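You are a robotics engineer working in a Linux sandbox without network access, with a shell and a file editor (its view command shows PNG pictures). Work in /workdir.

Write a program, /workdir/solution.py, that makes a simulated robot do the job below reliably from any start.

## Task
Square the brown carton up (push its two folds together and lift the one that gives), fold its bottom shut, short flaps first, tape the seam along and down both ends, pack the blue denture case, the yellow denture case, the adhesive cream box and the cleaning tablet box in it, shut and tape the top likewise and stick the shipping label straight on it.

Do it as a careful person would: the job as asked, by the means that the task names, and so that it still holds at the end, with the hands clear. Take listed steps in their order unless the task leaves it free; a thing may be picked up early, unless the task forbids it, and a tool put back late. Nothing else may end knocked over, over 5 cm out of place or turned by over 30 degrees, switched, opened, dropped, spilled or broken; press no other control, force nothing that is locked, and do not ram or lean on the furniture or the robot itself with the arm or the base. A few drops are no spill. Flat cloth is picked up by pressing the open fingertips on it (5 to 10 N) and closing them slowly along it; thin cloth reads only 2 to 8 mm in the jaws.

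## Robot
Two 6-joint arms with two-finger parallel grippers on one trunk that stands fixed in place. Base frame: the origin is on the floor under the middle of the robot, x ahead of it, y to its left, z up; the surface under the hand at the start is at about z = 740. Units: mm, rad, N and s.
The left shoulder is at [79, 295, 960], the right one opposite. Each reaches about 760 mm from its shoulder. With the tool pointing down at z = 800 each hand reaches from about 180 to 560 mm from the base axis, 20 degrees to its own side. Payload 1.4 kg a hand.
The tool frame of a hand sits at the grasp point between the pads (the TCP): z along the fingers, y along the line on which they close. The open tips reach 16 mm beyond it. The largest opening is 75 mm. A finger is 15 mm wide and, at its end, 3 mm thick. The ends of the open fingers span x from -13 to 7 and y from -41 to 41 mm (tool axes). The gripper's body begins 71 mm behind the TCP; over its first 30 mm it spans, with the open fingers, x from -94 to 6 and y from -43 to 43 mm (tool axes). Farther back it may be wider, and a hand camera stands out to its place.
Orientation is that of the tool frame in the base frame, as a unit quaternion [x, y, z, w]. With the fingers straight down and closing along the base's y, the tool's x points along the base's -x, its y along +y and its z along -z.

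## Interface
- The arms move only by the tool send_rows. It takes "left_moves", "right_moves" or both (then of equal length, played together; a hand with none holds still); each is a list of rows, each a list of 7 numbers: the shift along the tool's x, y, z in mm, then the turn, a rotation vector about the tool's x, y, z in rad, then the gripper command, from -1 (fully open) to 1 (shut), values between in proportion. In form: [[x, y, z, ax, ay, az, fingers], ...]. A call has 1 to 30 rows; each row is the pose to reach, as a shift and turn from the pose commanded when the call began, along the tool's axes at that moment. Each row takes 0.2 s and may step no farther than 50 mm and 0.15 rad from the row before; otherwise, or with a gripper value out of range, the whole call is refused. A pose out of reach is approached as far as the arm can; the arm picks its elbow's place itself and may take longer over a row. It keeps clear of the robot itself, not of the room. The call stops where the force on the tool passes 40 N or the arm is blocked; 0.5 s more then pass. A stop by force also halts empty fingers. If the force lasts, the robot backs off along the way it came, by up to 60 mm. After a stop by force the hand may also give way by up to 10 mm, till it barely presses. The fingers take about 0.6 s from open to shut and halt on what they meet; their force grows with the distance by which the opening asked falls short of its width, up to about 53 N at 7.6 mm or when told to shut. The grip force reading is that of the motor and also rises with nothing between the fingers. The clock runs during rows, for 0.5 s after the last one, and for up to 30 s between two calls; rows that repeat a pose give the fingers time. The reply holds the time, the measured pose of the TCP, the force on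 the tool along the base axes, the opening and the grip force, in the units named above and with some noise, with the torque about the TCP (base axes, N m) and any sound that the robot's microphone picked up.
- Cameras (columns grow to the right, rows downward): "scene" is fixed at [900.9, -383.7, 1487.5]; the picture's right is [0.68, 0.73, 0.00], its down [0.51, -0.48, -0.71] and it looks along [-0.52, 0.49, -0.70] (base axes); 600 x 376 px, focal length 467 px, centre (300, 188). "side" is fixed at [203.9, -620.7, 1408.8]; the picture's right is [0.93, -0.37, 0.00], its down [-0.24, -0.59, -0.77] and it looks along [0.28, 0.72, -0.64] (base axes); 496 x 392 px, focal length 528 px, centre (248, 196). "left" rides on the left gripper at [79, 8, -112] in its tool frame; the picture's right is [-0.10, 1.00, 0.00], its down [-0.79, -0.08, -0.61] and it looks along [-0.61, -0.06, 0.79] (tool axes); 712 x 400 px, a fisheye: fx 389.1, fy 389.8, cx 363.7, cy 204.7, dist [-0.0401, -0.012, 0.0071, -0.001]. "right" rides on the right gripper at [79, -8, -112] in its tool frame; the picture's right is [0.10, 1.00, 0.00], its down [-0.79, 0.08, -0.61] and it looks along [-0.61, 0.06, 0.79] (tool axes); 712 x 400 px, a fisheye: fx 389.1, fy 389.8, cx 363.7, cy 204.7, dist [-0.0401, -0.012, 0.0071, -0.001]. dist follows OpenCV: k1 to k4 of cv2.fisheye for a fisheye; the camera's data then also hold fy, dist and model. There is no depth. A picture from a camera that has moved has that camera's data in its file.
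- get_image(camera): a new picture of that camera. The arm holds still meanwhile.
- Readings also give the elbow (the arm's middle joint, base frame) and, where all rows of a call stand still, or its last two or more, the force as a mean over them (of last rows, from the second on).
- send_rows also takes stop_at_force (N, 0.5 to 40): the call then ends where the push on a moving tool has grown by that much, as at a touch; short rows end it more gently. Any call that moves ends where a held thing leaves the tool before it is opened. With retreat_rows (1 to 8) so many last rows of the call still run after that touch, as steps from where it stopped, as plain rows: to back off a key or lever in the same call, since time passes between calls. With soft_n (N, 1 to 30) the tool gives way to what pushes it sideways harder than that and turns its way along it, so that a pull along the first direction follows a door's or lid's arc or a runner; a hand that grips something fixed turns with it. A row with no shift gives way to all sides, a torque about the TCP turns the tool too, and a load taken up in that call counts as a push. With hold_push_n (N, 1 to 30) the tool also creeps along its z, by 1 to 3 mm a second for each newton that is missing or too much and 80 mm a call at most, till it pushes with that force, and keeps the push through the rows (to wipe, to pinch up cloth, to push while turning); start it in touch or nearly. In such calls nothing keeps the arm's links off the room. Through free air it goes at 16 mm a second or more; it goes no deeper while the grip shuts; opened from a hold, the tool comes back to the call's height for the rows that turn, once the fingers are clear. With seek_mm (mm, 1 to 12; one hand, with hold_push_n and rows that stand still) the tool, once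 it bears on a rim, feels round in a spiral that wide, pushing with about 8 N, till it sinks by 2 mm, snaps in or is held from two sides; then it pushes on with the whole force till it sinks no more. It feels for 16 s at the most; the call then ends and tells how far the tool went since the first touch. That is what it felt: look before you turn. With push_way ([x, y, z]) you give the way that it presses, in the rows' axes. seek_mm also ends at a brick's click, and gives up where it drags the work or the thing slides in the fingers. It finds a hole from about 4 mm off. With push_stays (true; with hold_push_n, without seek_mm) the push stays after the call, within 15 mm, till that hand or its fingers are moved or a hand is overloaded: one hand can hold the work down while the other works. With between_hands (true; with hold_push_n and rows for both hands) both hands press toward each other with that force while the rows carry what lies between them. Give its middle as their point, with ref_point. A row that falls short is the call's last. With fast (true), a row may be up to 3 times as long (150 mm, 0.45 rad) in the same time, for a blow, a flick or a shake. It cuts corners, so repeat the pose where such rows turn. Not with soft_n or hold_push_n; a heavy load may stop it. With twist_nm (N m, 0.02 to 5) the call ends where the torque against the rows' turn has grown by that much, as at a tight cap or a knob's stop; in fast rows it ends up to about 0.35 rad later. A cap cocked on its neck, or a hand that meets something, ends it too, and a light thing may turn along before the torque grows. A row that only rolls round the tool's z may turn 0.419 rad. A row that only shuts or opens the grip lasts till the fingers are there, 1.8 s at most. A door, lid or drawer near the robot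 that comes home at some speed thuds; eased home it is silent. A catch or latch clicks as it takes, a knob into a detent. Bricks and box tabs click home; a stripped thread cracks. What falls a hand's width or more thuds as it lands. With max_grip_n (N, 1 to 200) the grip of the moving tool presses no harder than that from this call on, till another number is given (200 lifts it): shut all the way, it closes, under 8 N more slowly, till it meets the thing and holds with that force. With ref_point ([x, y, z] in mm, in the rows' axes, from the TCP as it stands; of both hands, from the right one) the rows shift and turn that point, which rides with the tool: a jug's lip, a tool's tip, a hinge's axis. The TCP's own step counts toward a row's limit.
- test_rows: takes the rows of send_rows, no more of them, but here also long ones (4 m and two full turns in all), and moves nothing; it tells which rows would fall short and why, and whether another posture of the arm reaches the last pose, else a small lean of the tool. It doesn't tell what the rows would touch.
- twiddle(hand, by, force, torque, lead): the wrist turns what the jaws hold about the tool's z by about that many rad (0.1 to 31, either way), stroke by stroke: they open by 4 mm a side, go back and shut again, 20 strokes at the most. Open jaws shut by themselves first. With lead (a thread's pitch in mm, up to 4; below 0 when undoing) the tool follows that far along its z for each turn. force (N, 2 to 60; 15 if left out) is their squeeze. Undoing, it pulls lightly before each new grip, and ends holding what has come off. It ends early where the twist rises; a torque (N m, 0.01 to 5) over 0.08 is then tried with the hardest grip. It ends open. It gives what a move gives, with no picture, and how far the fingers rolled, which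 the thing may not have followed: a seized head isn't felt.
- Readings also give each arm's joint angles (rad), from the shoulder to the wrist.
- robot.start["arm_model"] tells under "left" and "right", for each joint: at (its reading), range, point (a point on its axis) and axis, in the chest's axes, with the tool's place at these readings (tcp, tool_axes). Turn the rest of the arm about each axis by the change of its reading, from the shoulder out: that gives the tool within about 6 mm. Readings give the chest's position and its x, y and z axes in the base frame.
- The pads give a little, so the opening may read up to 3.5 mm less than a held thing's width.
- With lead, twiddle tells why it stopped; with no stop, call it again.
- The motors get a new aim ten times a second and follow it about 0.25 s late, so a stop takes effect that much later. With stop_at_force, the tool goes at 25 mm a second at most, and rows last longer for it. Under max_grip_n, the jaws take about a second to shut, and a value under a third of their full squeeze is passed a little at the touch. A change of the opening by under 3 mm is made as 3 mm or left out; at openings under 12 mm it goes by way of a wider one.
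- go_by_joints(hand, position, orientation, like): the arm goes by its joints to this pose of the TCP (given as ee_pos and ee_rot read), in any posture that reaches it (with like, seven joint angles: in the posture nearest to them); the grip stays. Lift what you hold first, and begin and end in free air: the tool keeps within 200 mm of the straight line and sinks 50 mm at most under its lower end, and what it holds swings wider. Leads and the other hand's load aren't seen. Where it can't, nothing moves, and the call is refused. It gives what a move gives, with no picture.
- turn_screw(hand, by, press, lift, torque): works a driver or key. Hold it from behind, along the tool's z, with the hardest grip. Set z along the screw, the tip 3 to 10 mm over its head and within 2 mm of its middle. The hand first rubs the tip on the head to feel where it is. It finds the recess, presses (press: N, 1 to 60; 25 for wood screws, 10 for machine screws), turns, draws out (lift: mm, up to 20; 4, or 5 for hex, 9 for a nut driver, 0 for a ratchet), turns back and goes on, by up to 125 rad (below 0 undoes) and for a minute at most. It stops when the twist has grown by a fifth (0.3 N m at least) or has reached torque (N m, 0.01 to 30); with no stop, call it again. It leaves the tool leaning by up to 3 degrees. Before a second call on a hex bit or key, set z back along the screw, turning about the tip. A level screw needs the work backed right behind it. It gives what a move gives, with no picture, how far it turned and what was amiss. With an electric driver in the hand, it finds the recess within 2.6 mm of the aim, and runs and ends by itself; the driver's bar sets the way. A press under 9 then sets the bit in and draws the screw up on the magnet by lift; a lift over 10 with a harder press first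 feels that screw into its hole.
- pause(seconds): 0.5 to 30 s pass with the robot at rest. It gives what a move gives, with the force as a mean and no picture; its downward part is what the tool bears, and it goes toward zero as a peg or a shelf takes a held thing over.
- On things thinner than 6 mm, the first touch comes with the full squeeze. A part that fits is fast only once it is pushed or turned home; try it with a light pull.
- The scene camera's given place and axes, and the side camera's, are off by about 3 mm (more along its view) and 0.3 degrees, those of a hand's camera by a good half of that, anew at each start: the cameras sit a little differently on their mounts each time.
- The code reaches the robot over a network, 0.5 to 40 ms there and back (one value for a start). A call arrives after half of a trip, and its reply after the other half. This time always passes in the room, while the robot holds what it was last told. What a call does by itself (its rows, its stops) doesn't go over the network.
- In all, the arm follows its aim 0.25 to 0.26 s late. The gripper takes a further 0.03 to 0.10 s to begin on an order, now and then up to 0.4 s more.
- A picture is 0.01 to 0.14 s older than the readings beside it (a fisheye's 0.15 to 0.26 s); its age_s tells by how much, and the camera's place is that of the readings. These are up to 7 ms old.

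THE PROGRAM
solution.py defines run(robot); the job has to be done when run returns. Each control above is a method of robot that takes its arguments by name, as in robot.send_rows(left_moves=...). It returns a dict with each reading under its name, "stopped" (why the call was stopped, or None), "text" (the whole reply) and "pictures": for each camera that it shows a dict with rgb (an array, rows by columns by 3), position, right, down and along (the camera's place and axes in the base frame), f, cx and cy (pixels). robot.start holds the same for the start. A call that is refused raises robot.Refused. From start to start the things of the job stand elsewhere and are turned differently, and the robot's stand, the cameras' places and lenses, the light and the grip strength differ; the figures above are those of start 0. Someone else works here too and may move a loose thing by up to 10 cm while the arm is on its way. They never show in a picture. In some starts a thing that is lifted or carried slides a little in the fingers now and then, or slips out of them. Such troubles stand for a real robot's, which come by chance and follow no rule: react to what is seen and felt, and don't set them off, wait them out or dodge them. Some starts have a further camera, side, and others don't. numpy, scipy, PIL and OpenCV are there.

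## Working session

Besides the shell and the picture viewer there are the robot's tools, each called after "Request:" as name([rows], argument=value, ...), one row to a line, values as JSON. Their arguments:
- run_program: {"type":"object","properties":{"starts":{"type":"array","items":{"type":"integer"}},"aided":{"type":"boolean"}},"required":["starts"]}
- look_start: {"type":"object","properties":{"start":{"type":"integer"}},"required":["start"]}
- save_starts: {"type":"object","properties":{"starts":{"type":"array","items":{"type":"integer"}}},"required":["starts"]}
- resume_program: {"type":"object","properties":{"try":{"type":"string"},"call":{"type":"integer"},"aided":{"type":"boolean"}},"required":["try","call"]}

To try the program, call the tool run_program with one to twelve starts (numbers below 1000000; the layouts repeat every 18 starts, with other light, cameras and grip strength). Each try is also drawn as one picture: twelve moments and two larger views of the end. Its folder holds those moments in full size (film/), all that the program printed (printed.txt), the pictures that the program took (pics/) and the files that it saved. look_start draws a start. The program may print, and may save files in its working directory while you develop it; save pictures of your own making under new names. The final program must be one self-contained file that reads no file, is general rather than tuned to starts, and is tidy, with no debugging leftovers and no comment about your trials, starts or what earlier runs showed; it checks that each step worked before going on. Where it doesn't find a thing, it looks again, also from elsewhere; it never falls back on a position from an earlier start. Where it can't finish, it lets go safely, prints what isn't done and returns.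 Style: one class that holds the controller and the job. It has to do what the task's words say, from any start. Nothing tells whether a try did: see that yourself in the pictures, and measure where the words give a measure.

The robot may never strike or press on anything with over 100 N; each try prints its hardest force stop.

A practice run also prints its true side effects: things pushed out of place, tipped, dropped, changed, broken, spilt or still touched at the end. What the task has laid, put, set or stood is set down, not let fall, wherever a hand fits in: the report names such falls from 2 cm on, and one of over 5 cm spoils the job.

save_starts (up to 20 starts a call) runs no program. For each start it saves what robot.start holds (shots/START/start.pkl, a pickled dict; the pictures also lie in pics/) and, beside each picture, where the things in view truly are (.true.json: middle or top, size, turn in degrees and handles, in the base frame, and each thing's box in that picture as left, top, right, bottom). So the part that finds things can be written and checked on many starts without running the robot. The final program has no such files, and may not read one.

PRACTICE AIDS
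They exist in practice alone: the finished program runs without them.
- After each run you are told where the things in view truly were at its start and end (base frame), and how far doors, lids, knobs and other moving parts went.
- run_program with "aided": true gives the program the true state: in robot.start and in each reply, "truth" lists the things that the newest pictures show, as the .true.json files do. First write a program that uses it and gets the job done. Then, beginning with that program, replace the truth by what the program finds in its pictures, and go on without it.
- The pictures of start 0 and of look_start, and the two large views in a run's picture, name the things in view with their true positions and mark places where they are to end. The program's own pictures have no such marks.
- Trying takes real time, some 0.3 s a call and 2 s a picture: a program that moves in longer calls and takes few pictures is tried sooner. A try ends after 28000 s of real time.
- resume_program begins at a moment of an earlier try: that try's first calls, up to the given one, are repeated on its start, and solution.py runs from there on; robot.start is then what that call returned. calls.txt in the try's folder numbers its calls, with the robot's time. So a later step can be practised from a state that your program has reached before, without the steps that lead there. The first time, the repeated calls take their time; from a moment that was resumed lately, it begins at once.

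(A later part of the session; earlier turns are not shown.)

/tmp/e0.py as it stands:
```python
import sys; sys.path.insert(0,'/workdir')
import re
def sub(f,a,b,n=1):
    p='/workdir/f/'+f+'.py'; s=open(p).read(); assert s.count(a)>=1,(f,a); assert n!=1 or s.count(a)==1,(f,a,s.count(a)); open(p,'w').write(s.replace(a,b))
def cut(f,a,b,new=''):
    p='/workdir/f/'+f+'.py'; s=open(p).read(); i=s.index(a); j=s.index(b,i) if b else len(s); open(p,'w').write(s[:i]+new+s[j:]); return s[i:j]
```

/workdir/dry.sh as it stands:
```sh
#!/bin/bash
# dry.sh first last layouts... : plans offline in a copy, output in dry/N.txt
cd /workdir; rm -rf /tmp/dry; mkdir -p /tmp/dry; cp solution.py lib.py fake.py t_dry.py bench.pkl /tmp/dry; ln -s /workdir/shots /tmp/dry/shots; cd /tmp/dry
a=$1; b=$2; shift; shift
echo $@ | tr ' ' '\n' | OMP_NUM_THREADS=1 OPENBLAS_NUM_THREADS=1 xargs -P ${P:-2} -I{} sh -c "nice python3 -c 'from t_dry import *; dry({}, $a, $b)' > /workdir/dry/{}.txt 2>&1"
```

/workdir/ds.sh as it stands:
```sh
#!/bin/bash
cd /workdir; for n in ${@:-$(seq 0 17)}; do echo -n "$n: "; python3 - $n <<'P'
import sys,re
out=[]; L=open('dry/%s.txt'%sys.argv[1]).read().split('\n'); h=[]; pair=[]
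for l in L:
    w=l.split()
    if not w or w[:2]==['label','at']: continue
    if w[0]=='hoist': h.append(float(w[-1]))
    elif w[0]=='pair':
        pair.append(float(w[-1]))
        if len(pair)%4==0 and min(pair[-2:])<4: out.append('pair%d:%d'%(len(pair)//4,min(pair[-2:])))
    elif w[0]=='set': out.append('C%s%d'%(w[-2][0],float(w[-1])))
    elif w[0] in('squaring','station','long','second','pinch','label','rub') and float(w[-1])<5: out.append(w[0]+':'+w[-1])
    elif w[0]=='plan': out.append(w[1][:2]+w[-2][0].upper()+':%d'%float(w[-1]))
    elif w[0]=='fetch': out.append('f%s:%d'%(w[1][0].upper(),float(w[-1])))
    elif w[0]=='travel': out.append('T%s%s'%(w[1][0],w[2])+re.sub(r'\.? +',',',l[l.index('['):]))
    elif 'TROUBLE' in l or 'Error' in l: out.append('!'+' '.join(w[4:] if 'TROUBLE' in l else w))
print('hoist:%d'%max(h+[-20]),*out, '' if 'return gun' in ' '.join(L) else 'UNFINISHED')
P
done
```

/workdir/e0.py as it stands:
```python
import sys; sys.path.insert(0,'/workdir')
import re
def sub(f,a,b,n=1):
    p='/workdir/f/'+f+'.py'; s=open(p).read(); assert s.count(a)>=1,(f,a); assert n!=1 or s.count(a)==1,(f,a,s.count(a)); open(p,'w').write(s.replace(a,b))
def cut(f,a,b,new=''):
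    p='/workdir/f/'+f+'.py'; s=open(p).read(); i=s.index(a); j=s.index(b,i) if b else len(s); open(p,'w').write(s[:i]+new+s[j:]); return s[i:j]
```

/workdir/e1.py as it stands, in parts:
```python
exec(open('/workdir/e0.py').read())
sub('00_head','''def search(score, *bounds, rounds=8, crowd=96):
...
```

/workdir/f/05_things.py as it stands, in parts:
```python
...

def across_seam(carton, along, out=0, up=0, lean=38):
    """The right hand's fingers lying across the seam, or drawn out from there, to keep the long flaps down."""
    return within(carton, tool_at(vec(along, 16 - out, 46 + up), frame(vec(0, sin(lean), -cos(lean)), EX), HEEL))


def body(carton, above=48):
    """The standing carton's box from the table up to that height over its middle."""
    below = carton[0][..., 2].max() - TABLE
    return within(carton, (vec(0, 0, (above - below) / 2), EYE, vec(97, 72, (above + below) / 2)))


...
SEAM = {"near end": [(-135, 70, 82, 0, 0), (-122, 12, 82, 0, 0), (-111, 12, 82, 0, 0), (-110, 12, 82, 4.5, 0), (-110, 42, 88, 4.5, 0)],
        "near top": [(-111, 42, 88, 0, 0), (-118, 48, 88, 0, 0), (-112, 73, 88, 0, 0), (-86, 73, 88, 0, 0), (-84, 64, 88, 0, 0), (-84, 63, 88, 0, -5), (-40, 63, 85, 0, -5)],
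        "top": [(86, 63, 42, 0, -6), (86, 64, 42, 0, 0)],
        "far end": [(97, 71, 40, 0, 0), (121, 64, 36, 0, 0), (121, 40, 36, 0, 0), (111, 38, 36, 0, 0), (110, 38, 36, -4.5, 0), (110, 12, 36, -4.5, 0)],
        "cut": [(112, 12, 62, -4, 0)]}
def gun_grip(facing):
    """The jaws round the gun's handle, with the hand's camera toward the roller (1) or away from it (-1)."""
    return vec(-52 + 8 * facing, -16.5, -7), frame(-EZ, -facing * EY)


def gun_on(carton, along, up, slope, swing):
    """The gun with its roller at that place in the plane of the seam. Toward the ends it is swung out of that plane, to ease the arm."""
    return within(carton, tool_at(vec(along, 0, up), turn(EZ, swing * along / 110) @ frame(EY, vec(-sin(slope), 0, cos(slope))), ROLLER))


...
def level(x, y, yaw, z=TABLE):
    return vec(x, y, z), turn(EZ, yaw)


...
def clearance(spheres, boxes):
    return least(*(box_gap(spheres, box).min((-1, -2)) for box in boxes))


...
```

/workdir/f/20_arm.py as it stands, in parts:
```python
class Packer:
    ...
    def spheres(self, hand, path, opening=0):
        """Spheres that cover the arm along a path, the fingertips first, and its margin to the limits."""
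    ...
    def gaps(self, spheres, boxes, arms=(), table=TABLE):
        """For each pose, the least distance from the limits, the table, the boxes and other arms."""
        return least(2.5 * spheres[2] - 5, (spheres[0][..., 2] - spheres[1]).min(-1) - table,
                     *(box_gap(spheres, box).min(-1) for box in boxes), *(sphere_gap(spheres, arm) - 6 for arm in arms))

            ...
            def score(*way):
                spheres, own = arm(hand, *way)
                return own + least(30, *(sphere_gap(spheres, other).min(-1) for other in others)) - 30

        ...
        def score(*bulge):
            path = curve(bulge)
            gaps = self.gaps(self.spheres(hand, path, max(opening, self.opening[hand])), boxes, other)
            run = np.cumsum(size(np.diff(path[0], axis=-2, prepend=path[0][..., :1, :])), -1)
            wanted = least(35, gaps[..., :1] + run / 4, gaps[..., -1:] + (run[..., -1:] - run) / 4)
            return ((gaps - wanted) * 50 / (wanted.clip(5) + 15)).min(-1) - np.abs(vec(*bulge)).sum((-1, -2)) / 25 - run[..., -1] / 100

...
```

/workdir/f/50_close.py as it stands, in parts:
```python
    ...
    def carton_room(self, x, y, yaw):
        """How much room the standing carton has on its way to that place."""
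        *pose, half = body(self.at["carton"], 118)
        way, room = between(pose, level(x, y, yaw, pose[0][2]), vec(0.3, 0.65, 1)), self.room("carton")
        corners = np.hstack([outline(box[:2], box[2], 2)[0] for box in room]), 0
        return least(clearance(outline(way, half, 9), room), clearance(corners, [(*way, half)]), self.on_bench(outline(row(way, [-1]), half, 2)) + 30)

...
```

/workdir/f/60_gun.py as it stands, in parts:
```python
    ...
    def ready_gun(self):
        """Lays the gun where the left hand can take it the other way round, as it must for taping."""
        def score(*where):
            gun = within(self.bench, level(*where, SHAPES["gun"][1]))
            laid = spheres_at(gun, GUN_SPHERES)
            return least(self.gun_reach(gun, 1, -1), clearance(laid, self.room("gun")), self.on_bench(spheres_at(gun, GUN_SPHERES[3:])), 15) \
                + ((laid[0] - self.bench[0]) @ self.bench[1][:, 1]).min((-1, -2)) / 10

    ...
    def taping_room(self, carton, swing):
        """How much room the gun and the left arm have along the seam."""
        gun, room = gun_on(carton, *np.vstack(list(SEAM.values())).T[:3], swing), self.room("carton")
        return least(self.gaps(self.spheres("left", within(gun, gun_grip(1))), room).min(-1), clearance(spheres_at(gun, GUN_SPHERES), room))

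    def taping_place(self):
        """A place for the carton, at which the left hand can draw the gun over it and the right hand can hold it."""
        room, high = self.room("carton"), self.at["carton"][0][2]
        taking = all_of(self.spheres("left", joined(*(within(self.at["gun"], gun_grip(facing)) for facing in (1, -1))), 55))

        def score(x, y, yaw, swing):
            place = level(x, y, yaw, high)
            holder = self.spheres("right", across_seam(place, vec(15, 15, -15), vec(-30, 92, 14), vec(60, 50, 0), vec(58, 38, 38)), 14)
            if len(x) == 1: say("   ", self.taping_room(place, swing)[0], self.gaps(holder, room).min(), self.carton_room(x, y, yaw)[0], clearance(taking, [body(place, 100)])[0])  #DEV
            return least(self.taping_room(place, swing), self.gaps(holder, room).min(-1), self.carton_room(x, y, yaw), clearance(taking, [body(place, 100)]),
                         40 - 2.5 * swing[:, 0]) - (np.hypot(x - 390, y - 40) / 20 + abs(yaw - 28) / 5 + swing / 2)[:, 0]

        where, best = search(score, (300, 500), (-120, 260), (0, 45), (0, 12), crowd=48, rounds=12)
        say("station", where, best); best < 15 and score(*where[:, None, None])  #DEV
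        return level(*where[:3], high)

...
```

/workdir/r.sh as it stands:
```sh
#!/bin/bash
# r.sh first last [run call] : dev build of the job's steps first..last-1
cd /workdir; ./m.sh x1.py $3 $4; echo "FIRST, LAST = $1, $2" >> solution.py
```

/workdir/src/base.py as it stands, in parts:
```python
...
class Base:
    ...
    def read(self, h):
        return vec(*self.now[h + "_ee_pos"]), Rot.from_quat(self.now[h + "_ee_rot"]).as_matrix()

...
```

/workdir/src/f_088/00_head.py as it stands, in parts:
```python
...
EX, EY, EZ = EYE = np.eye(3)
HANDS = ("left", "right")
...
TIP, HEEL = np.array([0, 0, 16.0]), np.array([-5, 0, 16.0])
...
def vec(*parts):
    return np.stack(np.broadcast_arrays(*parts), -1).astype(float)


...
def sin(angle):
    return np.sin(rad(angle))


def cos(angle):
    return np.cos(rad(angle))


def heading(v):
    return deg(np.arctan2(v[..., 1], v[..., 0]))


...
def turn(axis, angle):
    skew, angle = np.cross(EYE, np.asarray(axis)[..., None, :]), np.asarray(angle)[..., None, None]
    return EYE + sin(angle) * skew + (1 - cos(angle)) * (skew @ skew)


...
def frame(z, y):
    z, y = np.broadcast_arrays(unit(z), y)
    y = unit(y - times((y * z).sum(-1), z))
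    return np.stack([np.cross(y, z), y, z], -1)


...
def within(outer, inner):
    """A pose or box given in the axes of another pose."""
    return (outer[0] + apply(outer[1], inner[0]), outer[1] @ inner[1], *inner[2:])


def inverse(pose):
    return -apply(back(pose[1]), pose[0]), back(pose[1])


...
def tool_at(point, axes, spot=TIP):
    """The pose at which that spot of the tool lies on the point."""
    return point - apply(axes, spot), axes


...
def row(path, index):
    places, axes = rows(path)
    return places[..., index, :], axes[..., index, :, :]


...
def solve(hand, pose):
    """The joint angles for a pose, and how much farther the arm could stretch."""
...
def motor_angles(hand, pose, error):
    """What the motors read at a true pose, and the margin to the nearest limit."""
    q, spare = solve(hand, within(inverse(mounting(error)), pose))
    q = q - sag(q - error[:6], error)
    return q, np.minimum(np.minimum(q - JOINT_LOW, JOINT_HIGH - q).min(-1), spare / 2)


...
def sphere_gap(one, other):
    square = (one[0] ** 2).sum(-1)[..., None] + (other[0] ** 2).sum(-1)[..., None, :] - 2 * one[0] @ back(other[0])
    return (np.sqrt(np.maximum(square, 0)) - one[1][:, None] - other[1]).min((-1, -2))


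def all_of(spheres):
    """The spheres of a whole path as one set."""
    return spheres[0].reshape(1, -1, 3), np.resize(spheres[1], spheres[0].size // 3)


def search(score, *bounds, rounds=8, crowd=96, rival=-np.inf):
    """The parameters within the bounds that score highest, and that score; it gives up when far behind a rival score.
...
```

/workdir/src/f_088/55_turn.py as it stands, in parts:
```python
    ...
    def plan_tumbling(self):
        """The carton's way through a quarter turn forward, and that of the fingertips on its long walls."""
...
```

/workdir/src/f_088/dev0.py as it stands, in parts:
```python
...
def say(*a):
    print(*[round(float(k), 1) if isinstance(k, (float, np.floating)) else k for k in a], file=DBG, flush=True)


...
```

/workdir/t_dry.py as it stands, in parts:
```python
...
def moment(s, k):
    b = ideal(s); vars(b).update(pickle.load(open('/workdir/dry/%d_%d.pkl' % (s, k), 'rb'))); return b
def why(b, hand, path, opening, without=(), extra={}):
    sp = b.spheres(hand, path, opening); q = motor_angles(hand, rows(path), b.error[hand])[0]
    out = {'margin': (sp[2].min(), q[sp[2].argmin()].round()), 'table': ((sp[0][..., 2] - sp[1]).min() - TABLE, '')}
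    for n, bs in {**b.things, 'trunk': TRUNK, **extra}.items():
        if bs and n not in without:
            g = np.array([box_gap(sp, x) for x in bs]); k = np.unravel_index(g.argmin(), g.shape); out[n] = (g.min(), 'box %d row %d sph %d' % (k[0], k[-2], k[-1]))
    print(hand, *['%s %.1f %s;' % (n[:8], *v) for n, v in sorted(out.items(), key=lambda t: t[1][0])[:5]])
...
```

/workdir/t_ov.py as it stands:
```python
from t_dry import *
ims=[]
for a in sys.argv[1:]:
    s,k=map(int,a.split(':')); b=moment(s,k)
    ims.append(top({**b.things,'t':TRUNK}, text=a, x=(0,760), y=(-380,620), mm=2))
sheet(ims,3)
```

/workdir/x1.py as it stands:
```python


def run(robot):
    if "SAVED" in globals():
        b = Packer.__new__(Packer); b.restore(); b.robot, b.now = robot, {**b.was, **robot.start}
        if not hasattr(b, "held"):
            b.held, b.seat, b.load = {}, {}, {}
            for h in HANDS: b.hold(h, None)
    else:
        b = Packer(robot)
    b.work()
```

```bash
cd /workdir && cat > t.py <<'E'
from t_dry import *
def across_seam(carton, along, out=0, up=0, lean=38, k=0):
    return within(carton, tool_at(vec(along, 16 - out, 46 + up), frame(vec(0, sin(lean), -cos(lean)), EX) @ turn(EZ, k*(lean-38)), HEEL))
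b=moment(12,8)
for z in 790,859:
  for w in [(390,40,28),(390,40,10),(390,40,45),(450,40,28),(450,120,28),(392,166,28),(380,200,28),(380,230,28),(350,230,28),(350,230,20)]:
    place=level(*w,z)
    p=across_seam(place, vec(15, 15,15,15, -15), vec(11,-32, 0,92, 14), vec(100,60,0, 50, 0), vec(60,56,38, 50, 38),vec(-0.5,0,0.5)[:,None])
    m=motor_angles('right',p,b.error['right'])[1]
    print(z,w,*[np.int32(r) for r in m])
E
python3 t.py
```

```text
790 (390, 40, 28) [20 31 24 11 26] [21 22 24 12 26] [23 13 24 13 26]
790 (390, 40, 10) [10  2  1 25  2] [ 0 -7  1 19  2] [-12 -16   1  13   2]
790 (390, 40, 45) [-26  -8   9 -22  16] [-26  -4   9 -22  16] [-27  -1   9 -22  16]
790 (450, 40, 28) [ -8   4   8 -11  21] [ -9   7   8 -11  21] [ -3  10   8 -11  21]
790 (450, 120, 28) [-14  -9  -8 -18   6] [-11  -6  -8 -16   6] [ -7  -3  -8 -14   6]
790 (392, 166, 28) [ 4  5  3  2 10] [ 8  3  3  4 10] [-1 -6  3  6 10]
790 (380, 200, 28) [ 2  0 -2  1  6] [ 2 -2 -2  3  6] [ -8 -11  -2   5   6]
790 (380, 230, 28) [ -5  -8 -12  -4   3] [ -1  -5 -12  -2   3] [-12 -14 -12   0   3]
790 (350, 230, 28) [ 6  0 -1  8  0] [-4 -8 -1 10  0] [-16 -17  -1   5   0]
790 (350, 230, 20) [ -5 -10  -9   5  -9] [-17 -19  -9   0  -9] [-28 -28  -9  -6  -9]
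859 (390, 40, 28) [ 5 24 24 -1 26] [ 7 22 24  0 26] [ 9 13 24  0 26]
859 (390, 40, 10) [10  2  1 25  2] [ 0 -7  1 19  2] [-12 -16   1  13   2]
859 (390, 40, 45) [-33 -21  -4 -29   3] [-33 -22  -4 -29   3] [-34 -22  -4 -29   3]
859 (450, 40, 28) [-15  -4   1 -18  14] [-16  -4   1 -18  14] [-16   2   1 -19  14]
859 (450, 120, 28) [-23 -16 -15 -25   0] [-20 -13 -15 -23   0] [-16 -10 -15 -21   0]
859 (392, 166, 28) [-4 -1 -3 -5 11] [-1  1 -3 -3 11] [-1 -6 -3 -2 11]
859 (380, 200, 28) [-7 -6 -8 -6  6] [-3 -3 -8 -4  6] [ -8 -11  -8  -2   6]
859 (380, 230, 28) [-14 -15 -18 -12  -2] [-10 -12 -18 -10  -2] [-12 -14 -18  -8  -2]
859 (350, 230, 28) [-2 -4 -7  0  0] [-4 -8 -7  2  0] [-16 -17  -7   4   0]
859 (350, 230, 20) [-5 -9 -9  5 -9] [-17 -19  -9   0  -9] [-28 -28  -9  -6  -9]
```

```bash
cd /workdir && cat > t.py <<'E'
from t_dry import *
def across_seam(carton, along, out=0, up=0, lean=38, skew=0, tilt=0):
    return within(within(carton, (vec(along,0,46),turn(EZ,skew))), tool_at(vec(0, 16 - out, up), turn(EY,tilt)@frame(vec(0, sin(lean), -cos(lean)), EX), HEEL))
b=moment(12,8)
sk,ti=[a.reshape(-1,1) for a in np.mgrid[-24:25:3,-21:22:3]]
for z in 790,859:
  for w in [(390,40,28),(390,40,10),(390,40,45),(450,40,28),(450,120,28),(392,166,28),(380,200,28),(380,230,28),(350,230,28),(350,230,20),(350,230,40)]:
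    place=level(*w,z)
    p=across_seam(place, vec(15, 15,15,15, -15), vec(11,-32, 0,92, 14), vec(100,60,0, 50, 0), vec(60,56,38, 38, 38),sk,ti)
    m=motor_angles('right',p,b.error['right'])[1]
    out=[]
    for ok in (abs(ti)+abs(sk)==0),ti==0,sk==0,abs(ti)<=9,ti<99:
        k=np.where(ok[:,0],m.min(1),-99).argmax(); out+=['(%d,%d) %d'%(sk[k,0],ti[k,0],m[k].min())]
    print(z,w,*out,sep='  ')
E
python3 t.py
```

```text
790  (390, 40, 28)  (0,0) 16  (-3,0) 17  (0,-21) 22  (3,-9) 26  (3,-12) 26
790  (390, 40, 10)  (0,0) -7  (15,0) 18  (0,-21) -2  (21,-9) 25  (21,-12) 26
790  (390, 40, 45)  (0,0) -26  (-18,0) 18  (0,-21) 2  (-15,-9) 25  (-12,-12) 26
790  (450, 40, 28)  (0,0) -9  (-9,0) 12  (0,-21) 21  (-6,-9) 18  (-3,-21) 23
790  (450, 120, 28)  (0,0) -16  (-9,0) 0  (0,-21) 12  (-6,-9) 6  (0,-21) 12
790  (392, 166, 28)  (0,0) 1  (0,0) 1  (0,-21) 6  (3,-9) 8  (6,-21) 14
790  (380, 200, 28)  (0,0) -2  (0,0) -2  (0,-21) 1  (3,-9) 3  (6,-21) 9
790  (380, 230, 28)  (0,0) -12  (-3,0) -9  (0,-21) 0  (3,-9) -2  (6,-21) 5
790  (350, 230, 28)  (0,0) -8  (3,0) -5  (0,-21) -2  (6,-9) 2  (9,-21) 8
790  (350, 230, 20)  (0,0) -19  (9,0) -6  (0,-21) -10  (15,-9) 2  (18,-21) 8
790  (350, 230, 40)  (0,0) -24  (-9,0) -6  (0,-21) 4  (-6,-9) 1  (-3,-21) 7
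859  (390, 40, 28)  (0,0) 1  (-6,0) 11  (0,-21) 22  (0,-9) 17  (3,-18) 26
859  (390, 40, 10)  (0,0) -7  (12,0) 12  (0,-21) -2  (15,-9) 18  (21,-21) 25
859  (390, 40, 45)  (0,0) -33  (-21,0) 10  (0,-21) -20  (-18,-9) 19  (-12,-21) 25
859  (450, 40, 28)  (0,0) -16  (-12,0) 7  (0,-21) 11  (-9,-9) 13  (-3,-21) 19
859  (450, 120, 28)  (0,0) -25  (-12,0) -4  (0,-21) 3  (-6,-9) 2  (-3,-21) 11
859  (392, 166, 28)  (0,0) -8  (-3,0) -2  (0,-21) 6  (0,-9) 4  (3,-21) 10
859  (380, 200, 28)  (0,0) -11  (-3,0) -6  (0,-21) 2  (0,-9) 0  (3,-21) 5
859  (380, 230, 28)  (0,0) -18  (-6,0) -14  (0,-21) 0  (0,-9) -4  (3,-21) 3
859  (350, 230, 28)  (0,0) -8  (0,0) -8  (0,-21) -2  (3,-9) -2  (6,-21) 4
859  (350, 230, 20)  (0,0) -19  (9,0) -9  (0,-21) -10  (12,-9) 0  (15,-21) 5
859  (350, 230, 40)  (0,0) -34  (-12,0) -8  (0,-21) -4  (-9,-9) -2  (-6,-21) 4
```

```bash
cd /workdir && cat > t.py <<'E'
from t_dry import *
def across_seam(carton, along, out=0, up=0, lean=38, skew=0, tilt=0):
    return within(within(carton, (vec(along,0,46),turn(EZ,skew))), tool_at(vec(0, 16 - out, up), turn(EY,tilt)@frame(vec(0, sin(lean), -cos(lean)), EX), HEEL))
b=moment(12,8); b.hold('left','gun',inverse(gun_grip(1)))
for w in (390,40,28),(370,220,28):
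 place=level(*w,859)
 for swing in 0,12:
  for parts,hold in (('near end','near top'),(15,vec(0,0,93),vec(0,28,55))),(('top',),(15,93,55)),(('top',),(-15,vec(100,14,14),vec(50,25,3))),(('far end','cut'),(-15,14,0)):
    rowsq=np.vstack([SEAM[p] for p in parts]).T[:3]
    if parts==('top',) and hold[0]==15: rowsq=np.linspace(SEAM['near top'][-1][:3],SEAM['top'][0][:3],8).T
    L=all_of(b.spheres('left',within(gun_on(place,*rowsq,swing),gun_grip(1)),21))
    print(w,swing,parts[0],[[int(sphere_gap(L,b.spheres('right',across_seam(place,*hold,38,sk,ti),14)).min()) for sk in (-20,0,20)] for ti in (0,-9,-18)])
E
python3 t.py
```

```text
(390, 40, 28) 0 near end [[1, 17, 21], [-10, 2, 6], [-17, -18, -17]]
(390, 40, 28) 0 top [[28, 34, 27], [28, 34, 28], [25, 34, 28]]
(390, 40, 28) 0 top [[72, 58, 37], [74, 67, 48], [75, 75, 55]]
(390, 40, 28) 0 far end [[62, 41, 19], [68, 51, 30], [74, 61, 42]]
(390, 40, 28) 12 near end [[3, 19, 23], [-8, 2, 6], [-16, -18, -16]]
(390, 40, 28) 12 top [[28, 34, 28], [28, 34, 28], [26, 34, 28]]
(390, 40, 28) 12 top [[72, 59, 40], [74, 67, 50], [75, 75, 57]]
(390, 40, 28) 12 far end [[62, 41, 19], [68, 50, 30], [74, 61, 42]]
(370, 220, 28) 0 near end [[1, 17, 24], [-10, 2, 6], [-17, -18, -17]]
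(370, 220, 28) 0 top [[28, 34, 27], [28, 34, 28], [25, 34, 28]]
(370, 220, 28) 0 top [[72, 49, 38], [74, 63, 48], [75, 75, 47]]
(370, 220, 28) 0 far end [[62, 41, 19], [68, 51, 30], [74, 61, 42]]
(370, 220, 28) 12 near end [[3, 19, 23], [-8, 2, 6], [-16, -18, -16]]
(370, 220, 28) 12 top [[28, 34, 28], [28, 34, 28], [26, 34, 28]]
(370, 220, 28) 12 top [[72, 54, 40], [74, 67, 50], [75, 75, 52]]
(370, 220, 28) 12 far end [[62, 41, 19], [68, 50, 30], [74, 61, 42]]
```

```bash
cd /workdir && cat > t.py <<'E'
from t_dry import *
def across_seam(carton, along, out=0, up=0, lean=38, c=0):
    skew = np.clip(c - carton[0] @ (0.11, 0.014, 0.05) - heading(carton[1][..., 0]), -12, 20)
    heel, axes = within(within(carton, level(along, 0, skew, 46)), (vec(0, 16 - out, up), frame(vec(0, sin(lean), -cos(lean)), EX)))
    excess = np.clip(solve("right", tool_at(heel, axes))[0][..., 5] - 105, 0, lean / 2 - 11)
    return tool_at(heel, axes @ turn(EZ, -excess), HEEL)
b=moment(12,8)
for z in 790,859:
  for w in [(390,40,28),(390,40,10),(390,40,45),(340,0,28),(400,-80,28),(450,40,28),(450,120,28),(392,166,28),(380,200,28),(380,230,28),(350,230,28),(350,230,20)]:
    place=level(*w,z)
    print(z,w,*[np.int32(motor_angles('right',across_seam(place, vec(15, 15,15,15, -15), vec(11,-32, 0,92, 14), vec(100,60,0, 50, 0), vec(60,56,38, 38, 38),c),b.error['right'])[1]) for c in (106,109,112)])
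E
python3 t.py
```

```text
790 (390, 40, 28) [24 13 18 24 20] [27 19 22 19 24] [18 24 25 14 28]
790 (390, 40, 10) [25 14 18 24 19] [25 20 22 19 23] [17 25 26 13 27]
790 (390, 40, 45) [ 8 27 28  7 33] [ 8 27 28  7 33] [ 8 27 28  7 33]
790 (340, 0, 28) [25 26 27 23 30] [18 31 31 19 33] [12 31 35 15 37]
790 (400, -80, 28) [ 8 28 35 12 37] [ 2 22 32  8 33] [-3 16 28  4 30]
790 (450, 40, 28) [16 11 13 20 16] [19 13 17 13 20] [11 18 17  6 23]
790 (450, 120, 28) [11 11  7 12 11] [11  8  5  6 11] [ 5  4  1  0 12]
790 (392, 166, 28) [11  9  9 13 10] [11 10  7 10 11] [ 9  7  4  3 11]
790 (380, 200, 28) [11  6  4 11  6] [ 8  3  0  6 10] [ 3  0 -4  0 11]
790 (380, 230, 28) [ 6  0 -5  4  3] [ 0 -5 -9 -1  7] [ -5 -10 -14  -7   2]
790 (350, 230, 28) [9 4 0 9 4] [ 5  0 -3  3  8] [ 0 -4 -8 -3  8]
790 (350, 230, 20) [9 4 1 9 4] [ 5  0 -3  4  8] [ 0 -3 -7 -2  7]
859 (390, 40, 28) [17 11 13 16 15] [23 13 17 11 19] [14 18 21  6 23]
859 (390, 40, 10) [18 11 14 16 14] [22 14 18 11 18] [13 19 22  5 22]
859 (390, 40, 45) [ -6  14  18 -11  21] [ -6  14  18 -11  21] [ -6  14  18 -11  21]
859 (340, 0, 28) [19 20 23 13 25] [12 26 27 10 29] [ 6 26 29  6 31]
859 (400, -80, 28) [ 2 22 27  3 27] [-4 16 23  0 24] [-10  10  20  -5  21]
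859 (450, 40, 28) [15 11 13  8 15] [15 11 13  8 15] [10 12 15  0 19]
859 (450, 120, 28) [ 6  3  0  1 12] [ 6  3  0  1 12] [ 2  1 -1 -2 12]
859 (392, 166, 28) [10  4  5 12  5] [11  8  5  8  9] [ 6  4  0  1 11]
859 (380, 200, 28) [6 1 2 8 2] [ 5  2 -1  2  6] [ 0 -2 -6 -3  9]
859 (380, 230, 28) [ 2 -1 -6  1  0] [ -1  -6 -10  -4   3] [ -8 -11 -15 -10   1]
859 (350, 230, 28) [4 0 0 5 0] [ 3  0 -5  0  4] [-2 -5 -9 -5  6]
859 (350, 230, 20) [4 0 0 5 0] [ 3  0 -4  0  4] [-2 -5 -9 -5  6]
```

```bash
cd /workdir && cat > e.py <<'E'
exec(open('/workdir/e0.py').read())
cut('05_things','def across_seam','def body','''def across_seam(carton, along, out=0, up=0, lean=38):
    """The right hand's fingers lying across the seam, or drawn out from there. They are skewed and rolled a little to suit the wrist."""
    skew = np.clip(67 - carton[0] @ (0.11, 0.014, 0) - heading(carton[1][..., 0]), -12, 20)
    heel, axes = within(within(carton, level(along, 0, skew, 46)), (vec(0, 16 - out, up), frame(vec(0, sin(lean), -cos(lean)), EX)))
    excess = np.clip(solve("right", tool_at(heel, axes))[0][..., 5] - 107, 0, lean / 2 - 11)
    return tool_at(heel, axes @ turn(EZ, -excess), HEEL)


''')
sub('60_gun','self.gaps(holder, room).min(-1), self.carton_room','self.gaps(holder, room).min(-1) + 10, self.carton_room')
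E
python3 e.py && ./r.sh 0 11 && cat > t.py <<'E'
from t_dry import *
for k in 5,8:
    b=moment(12,k); b.taping_place()
for k in 5,8:
    b=moment(9,k); b.taping_place()
E
python3 t.py; grep -h station dry/9.txt
```

```text
station [353.2 210.4  27.8   8.3] 0.7
    14.7 3.7 13.7 209.6
station [386.4 175.7  27.   11.3] -3.0
    9.6 18.7 9.6 263.1
station [424.3  13.8  29.1   4.2] 15.9
station [443.2  18.7  27.8   0. ] 37.1
station [421.2 -15.5  15.6   6.1] 15.6
station [422.8   8.1  16.5   5.5] 18.3
station [435.1  31.3  21.1   1.8] 30.7
station [435.1  31.3  21.1   1.8] 30.7
```

```bash
cd /workdir && cat > e.py <<'E'
exec(open('/workdir/e0.py').read())
cut('60_gun','            if len(x) == 1: say("   ", self.taping_room','        where, best = search(score, (300','''            gaps = vec(self.taping_room(place, swing) + 5, self.gaps(holder, room).min(-1) + 12, self.carton_room(x, y, yaw),
                       clearance(taking, [body(place, 100)])).clip(max=35)
            if len(x) == 1: say("   ", gaps[0])  #DEV
            return gaps.min(-1) + gaps.mean(-1) - (np.hypot(x - 390, y - 40) / 20 + abs(yaw - 28) / 5 + swing)[:, 0]

''')
sub('60_gun','best < 15 and score(*where','score(*where')
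E
python3 e.py && ./r.sh 0 11 && python3 t.py
```

```text
station [354.3 211.   28.   10. ] 19.5
    [28.2 15.  15.1 35. ]
station [385.6 195.4  17.7   5.6] 20.7
    [13.9 25.3 14.4 35. ]
station [425.7  10.   29.4   2.4] 44.6
    [35.  21.5 21.4 35. ]
station [438.7  33.   27.9   0. ] 67.5
    [35. 35. 35. 35.]
```

```bash
cd /workdir && rm -rf src/f_089 && cp -r f src/f_089 && (nohup ./dry.sh 1 11 12 7 17 4 6 8 5 11 14 16 0 1 2 3 9 10 13 15 > /dev/null 2>&1 &) ; sleep 240; ./ds.sh 12 7
```

```text
12: hoist:-20 squaring:-18.1 Cl5 pinch:-19.6 Tr-5[46,-5,-5.] Tl-2[,42,-11,-11.] pinch:-1.2 clL:12 blL:11 yeL:11 adR:10 Cl25 long:3.6 Tr-9[45,9,22.] Tl0[25,-7,-7.] 
7: hoist:16 Cr21 pinch:-19.2 Tl-12[,45,-11,-9.] clR:12 blL:-20 Cl25 blL:-20 fL:9 blL:10 yeL:-55 yeL:-55 fL:0 yeR:11 adR:12 Cl25 Tl-4[45,-5,-5.] 
```

```bash
cd /workdir && grep -A1 "^station\|^pinch" dry/7.txt | cut -c1-150; cat > t.py <<'E'
from t_dry import *
for L in 7,12:
    b=moment(L,6); path,pin=b.plan_tumbling()
    for h in HANDS:
        why(b,h,pin(0)[h],0,('carton',)); why(b,h,row(pin(28)[h],0),0,('carton',))
E
python3 t.py; python3 t_ov.py 7:1 7:5 7:6 7:7 12:6 12:9
```

```text
station [414.5 -35.5  28.4   0.1] 32.0
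    [35.  12.4 12.4 35. ]
--
station [424.3   6.5  28.2   1.5] 44.7
    [35.  20.8 20.8 35. ]
--
pinch 28.2 [437.9  19.9   6.4  60.   96.6  50.6  97.4] -19.2
    -13.4 2.2 142.8 16.3 -3.1
--
pinch 6.4 [414.4  13.7   4.2  43.7 128.8  60.  123.7] 30.0
STAGE 0 415s END
--
station [437.2 -39.1  28.2   0.7] 64.7
    [35. 35. 35. 35.]
--
station [437.5  -3.9  28.    0. ] 66.7
    [35. 35. 35. 35.]
pinch 28.2 [437.9  19.9   6.4  60.   96.6  50.6  97.4] -19.2
    -13.4 2.2 142.8 16.3 -3.1
left trunk -10.3 box 0 row 1 sph 47; margin 1.8 [ 64.  33. 155. -86. 152.  16.]; table 20.7 ; wall 69.2 box 0 row 3 sph 50; gun 77.4 box 2 row 6 sph 2;
left trunk -14.1 box 0 row 0 sph 47; margin -4.0 [ 64.  32. 161. -92. 152.  16.]; table 20.7 ; gun 82.8 box 2 row 0 sph 2; lever 158.9 box 0 row 0 sph 51;
right margin 4.9 [ 12.  37. 145. -83.  34.  -3.]; table 20.9 ; cleaning 23.9 box 0 row 0 sph 47; trunk 50.0 box 3 row 5 sph 51; adhesive 76.9 box 0 row 0 sph 47;
right cleaning -0.3 box 0 row 0 sph 47; margin 8.6 [  7.  37. 143. -79.  29.  -5.]; table 20.9 ; trunk 54.9 box 3 row 0 sph 51; adhesive 65.6 box 0 row 0 sph 47;
pinch 28.0 [388.2 224.2  27.7  54.3 154.9  45.9  93.1] -19.6
    -9.3 -7.5 143.3 14.3 -1.6
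left margin -1.7 [-22.  53.  83.  90.  50.   5.]; trunk 2.4 box 2 row 0 sph 47; yellow d 72.5 box 0 row 6 sph 48; blue den 77.4 box 0 row 6 sph 48; leaflet 84.0 box 0 row 6 sph 48;
left trunk -10.7 box 2 row 0 sph 47; margin 14.0 [-24. -27. 161.  17.  56.   4.]; table 109.6 ; wall 139.0 box 0 row 0 sph 50; lever 142.2 box 0 row 0 sph 51;
right margin -1.0 [40. 76. 14. 66. 49. 16.]; table 11.6 ; trunk 31.6 box 0 row 0 sph 52; label 91.6 box 1 row 6 sph 13; adhesive 106.0 box 0 row 0 sph 3;
right margin -0.7 [ 43.  44. 135. -89.  61.   2.]; table 11.6 ; trunk 39.1 box 0 row 0 sph 52; adhesive 100.5 box 0 row 0 sph 3; label 135.4 box 1 row 0 sph 3;
```

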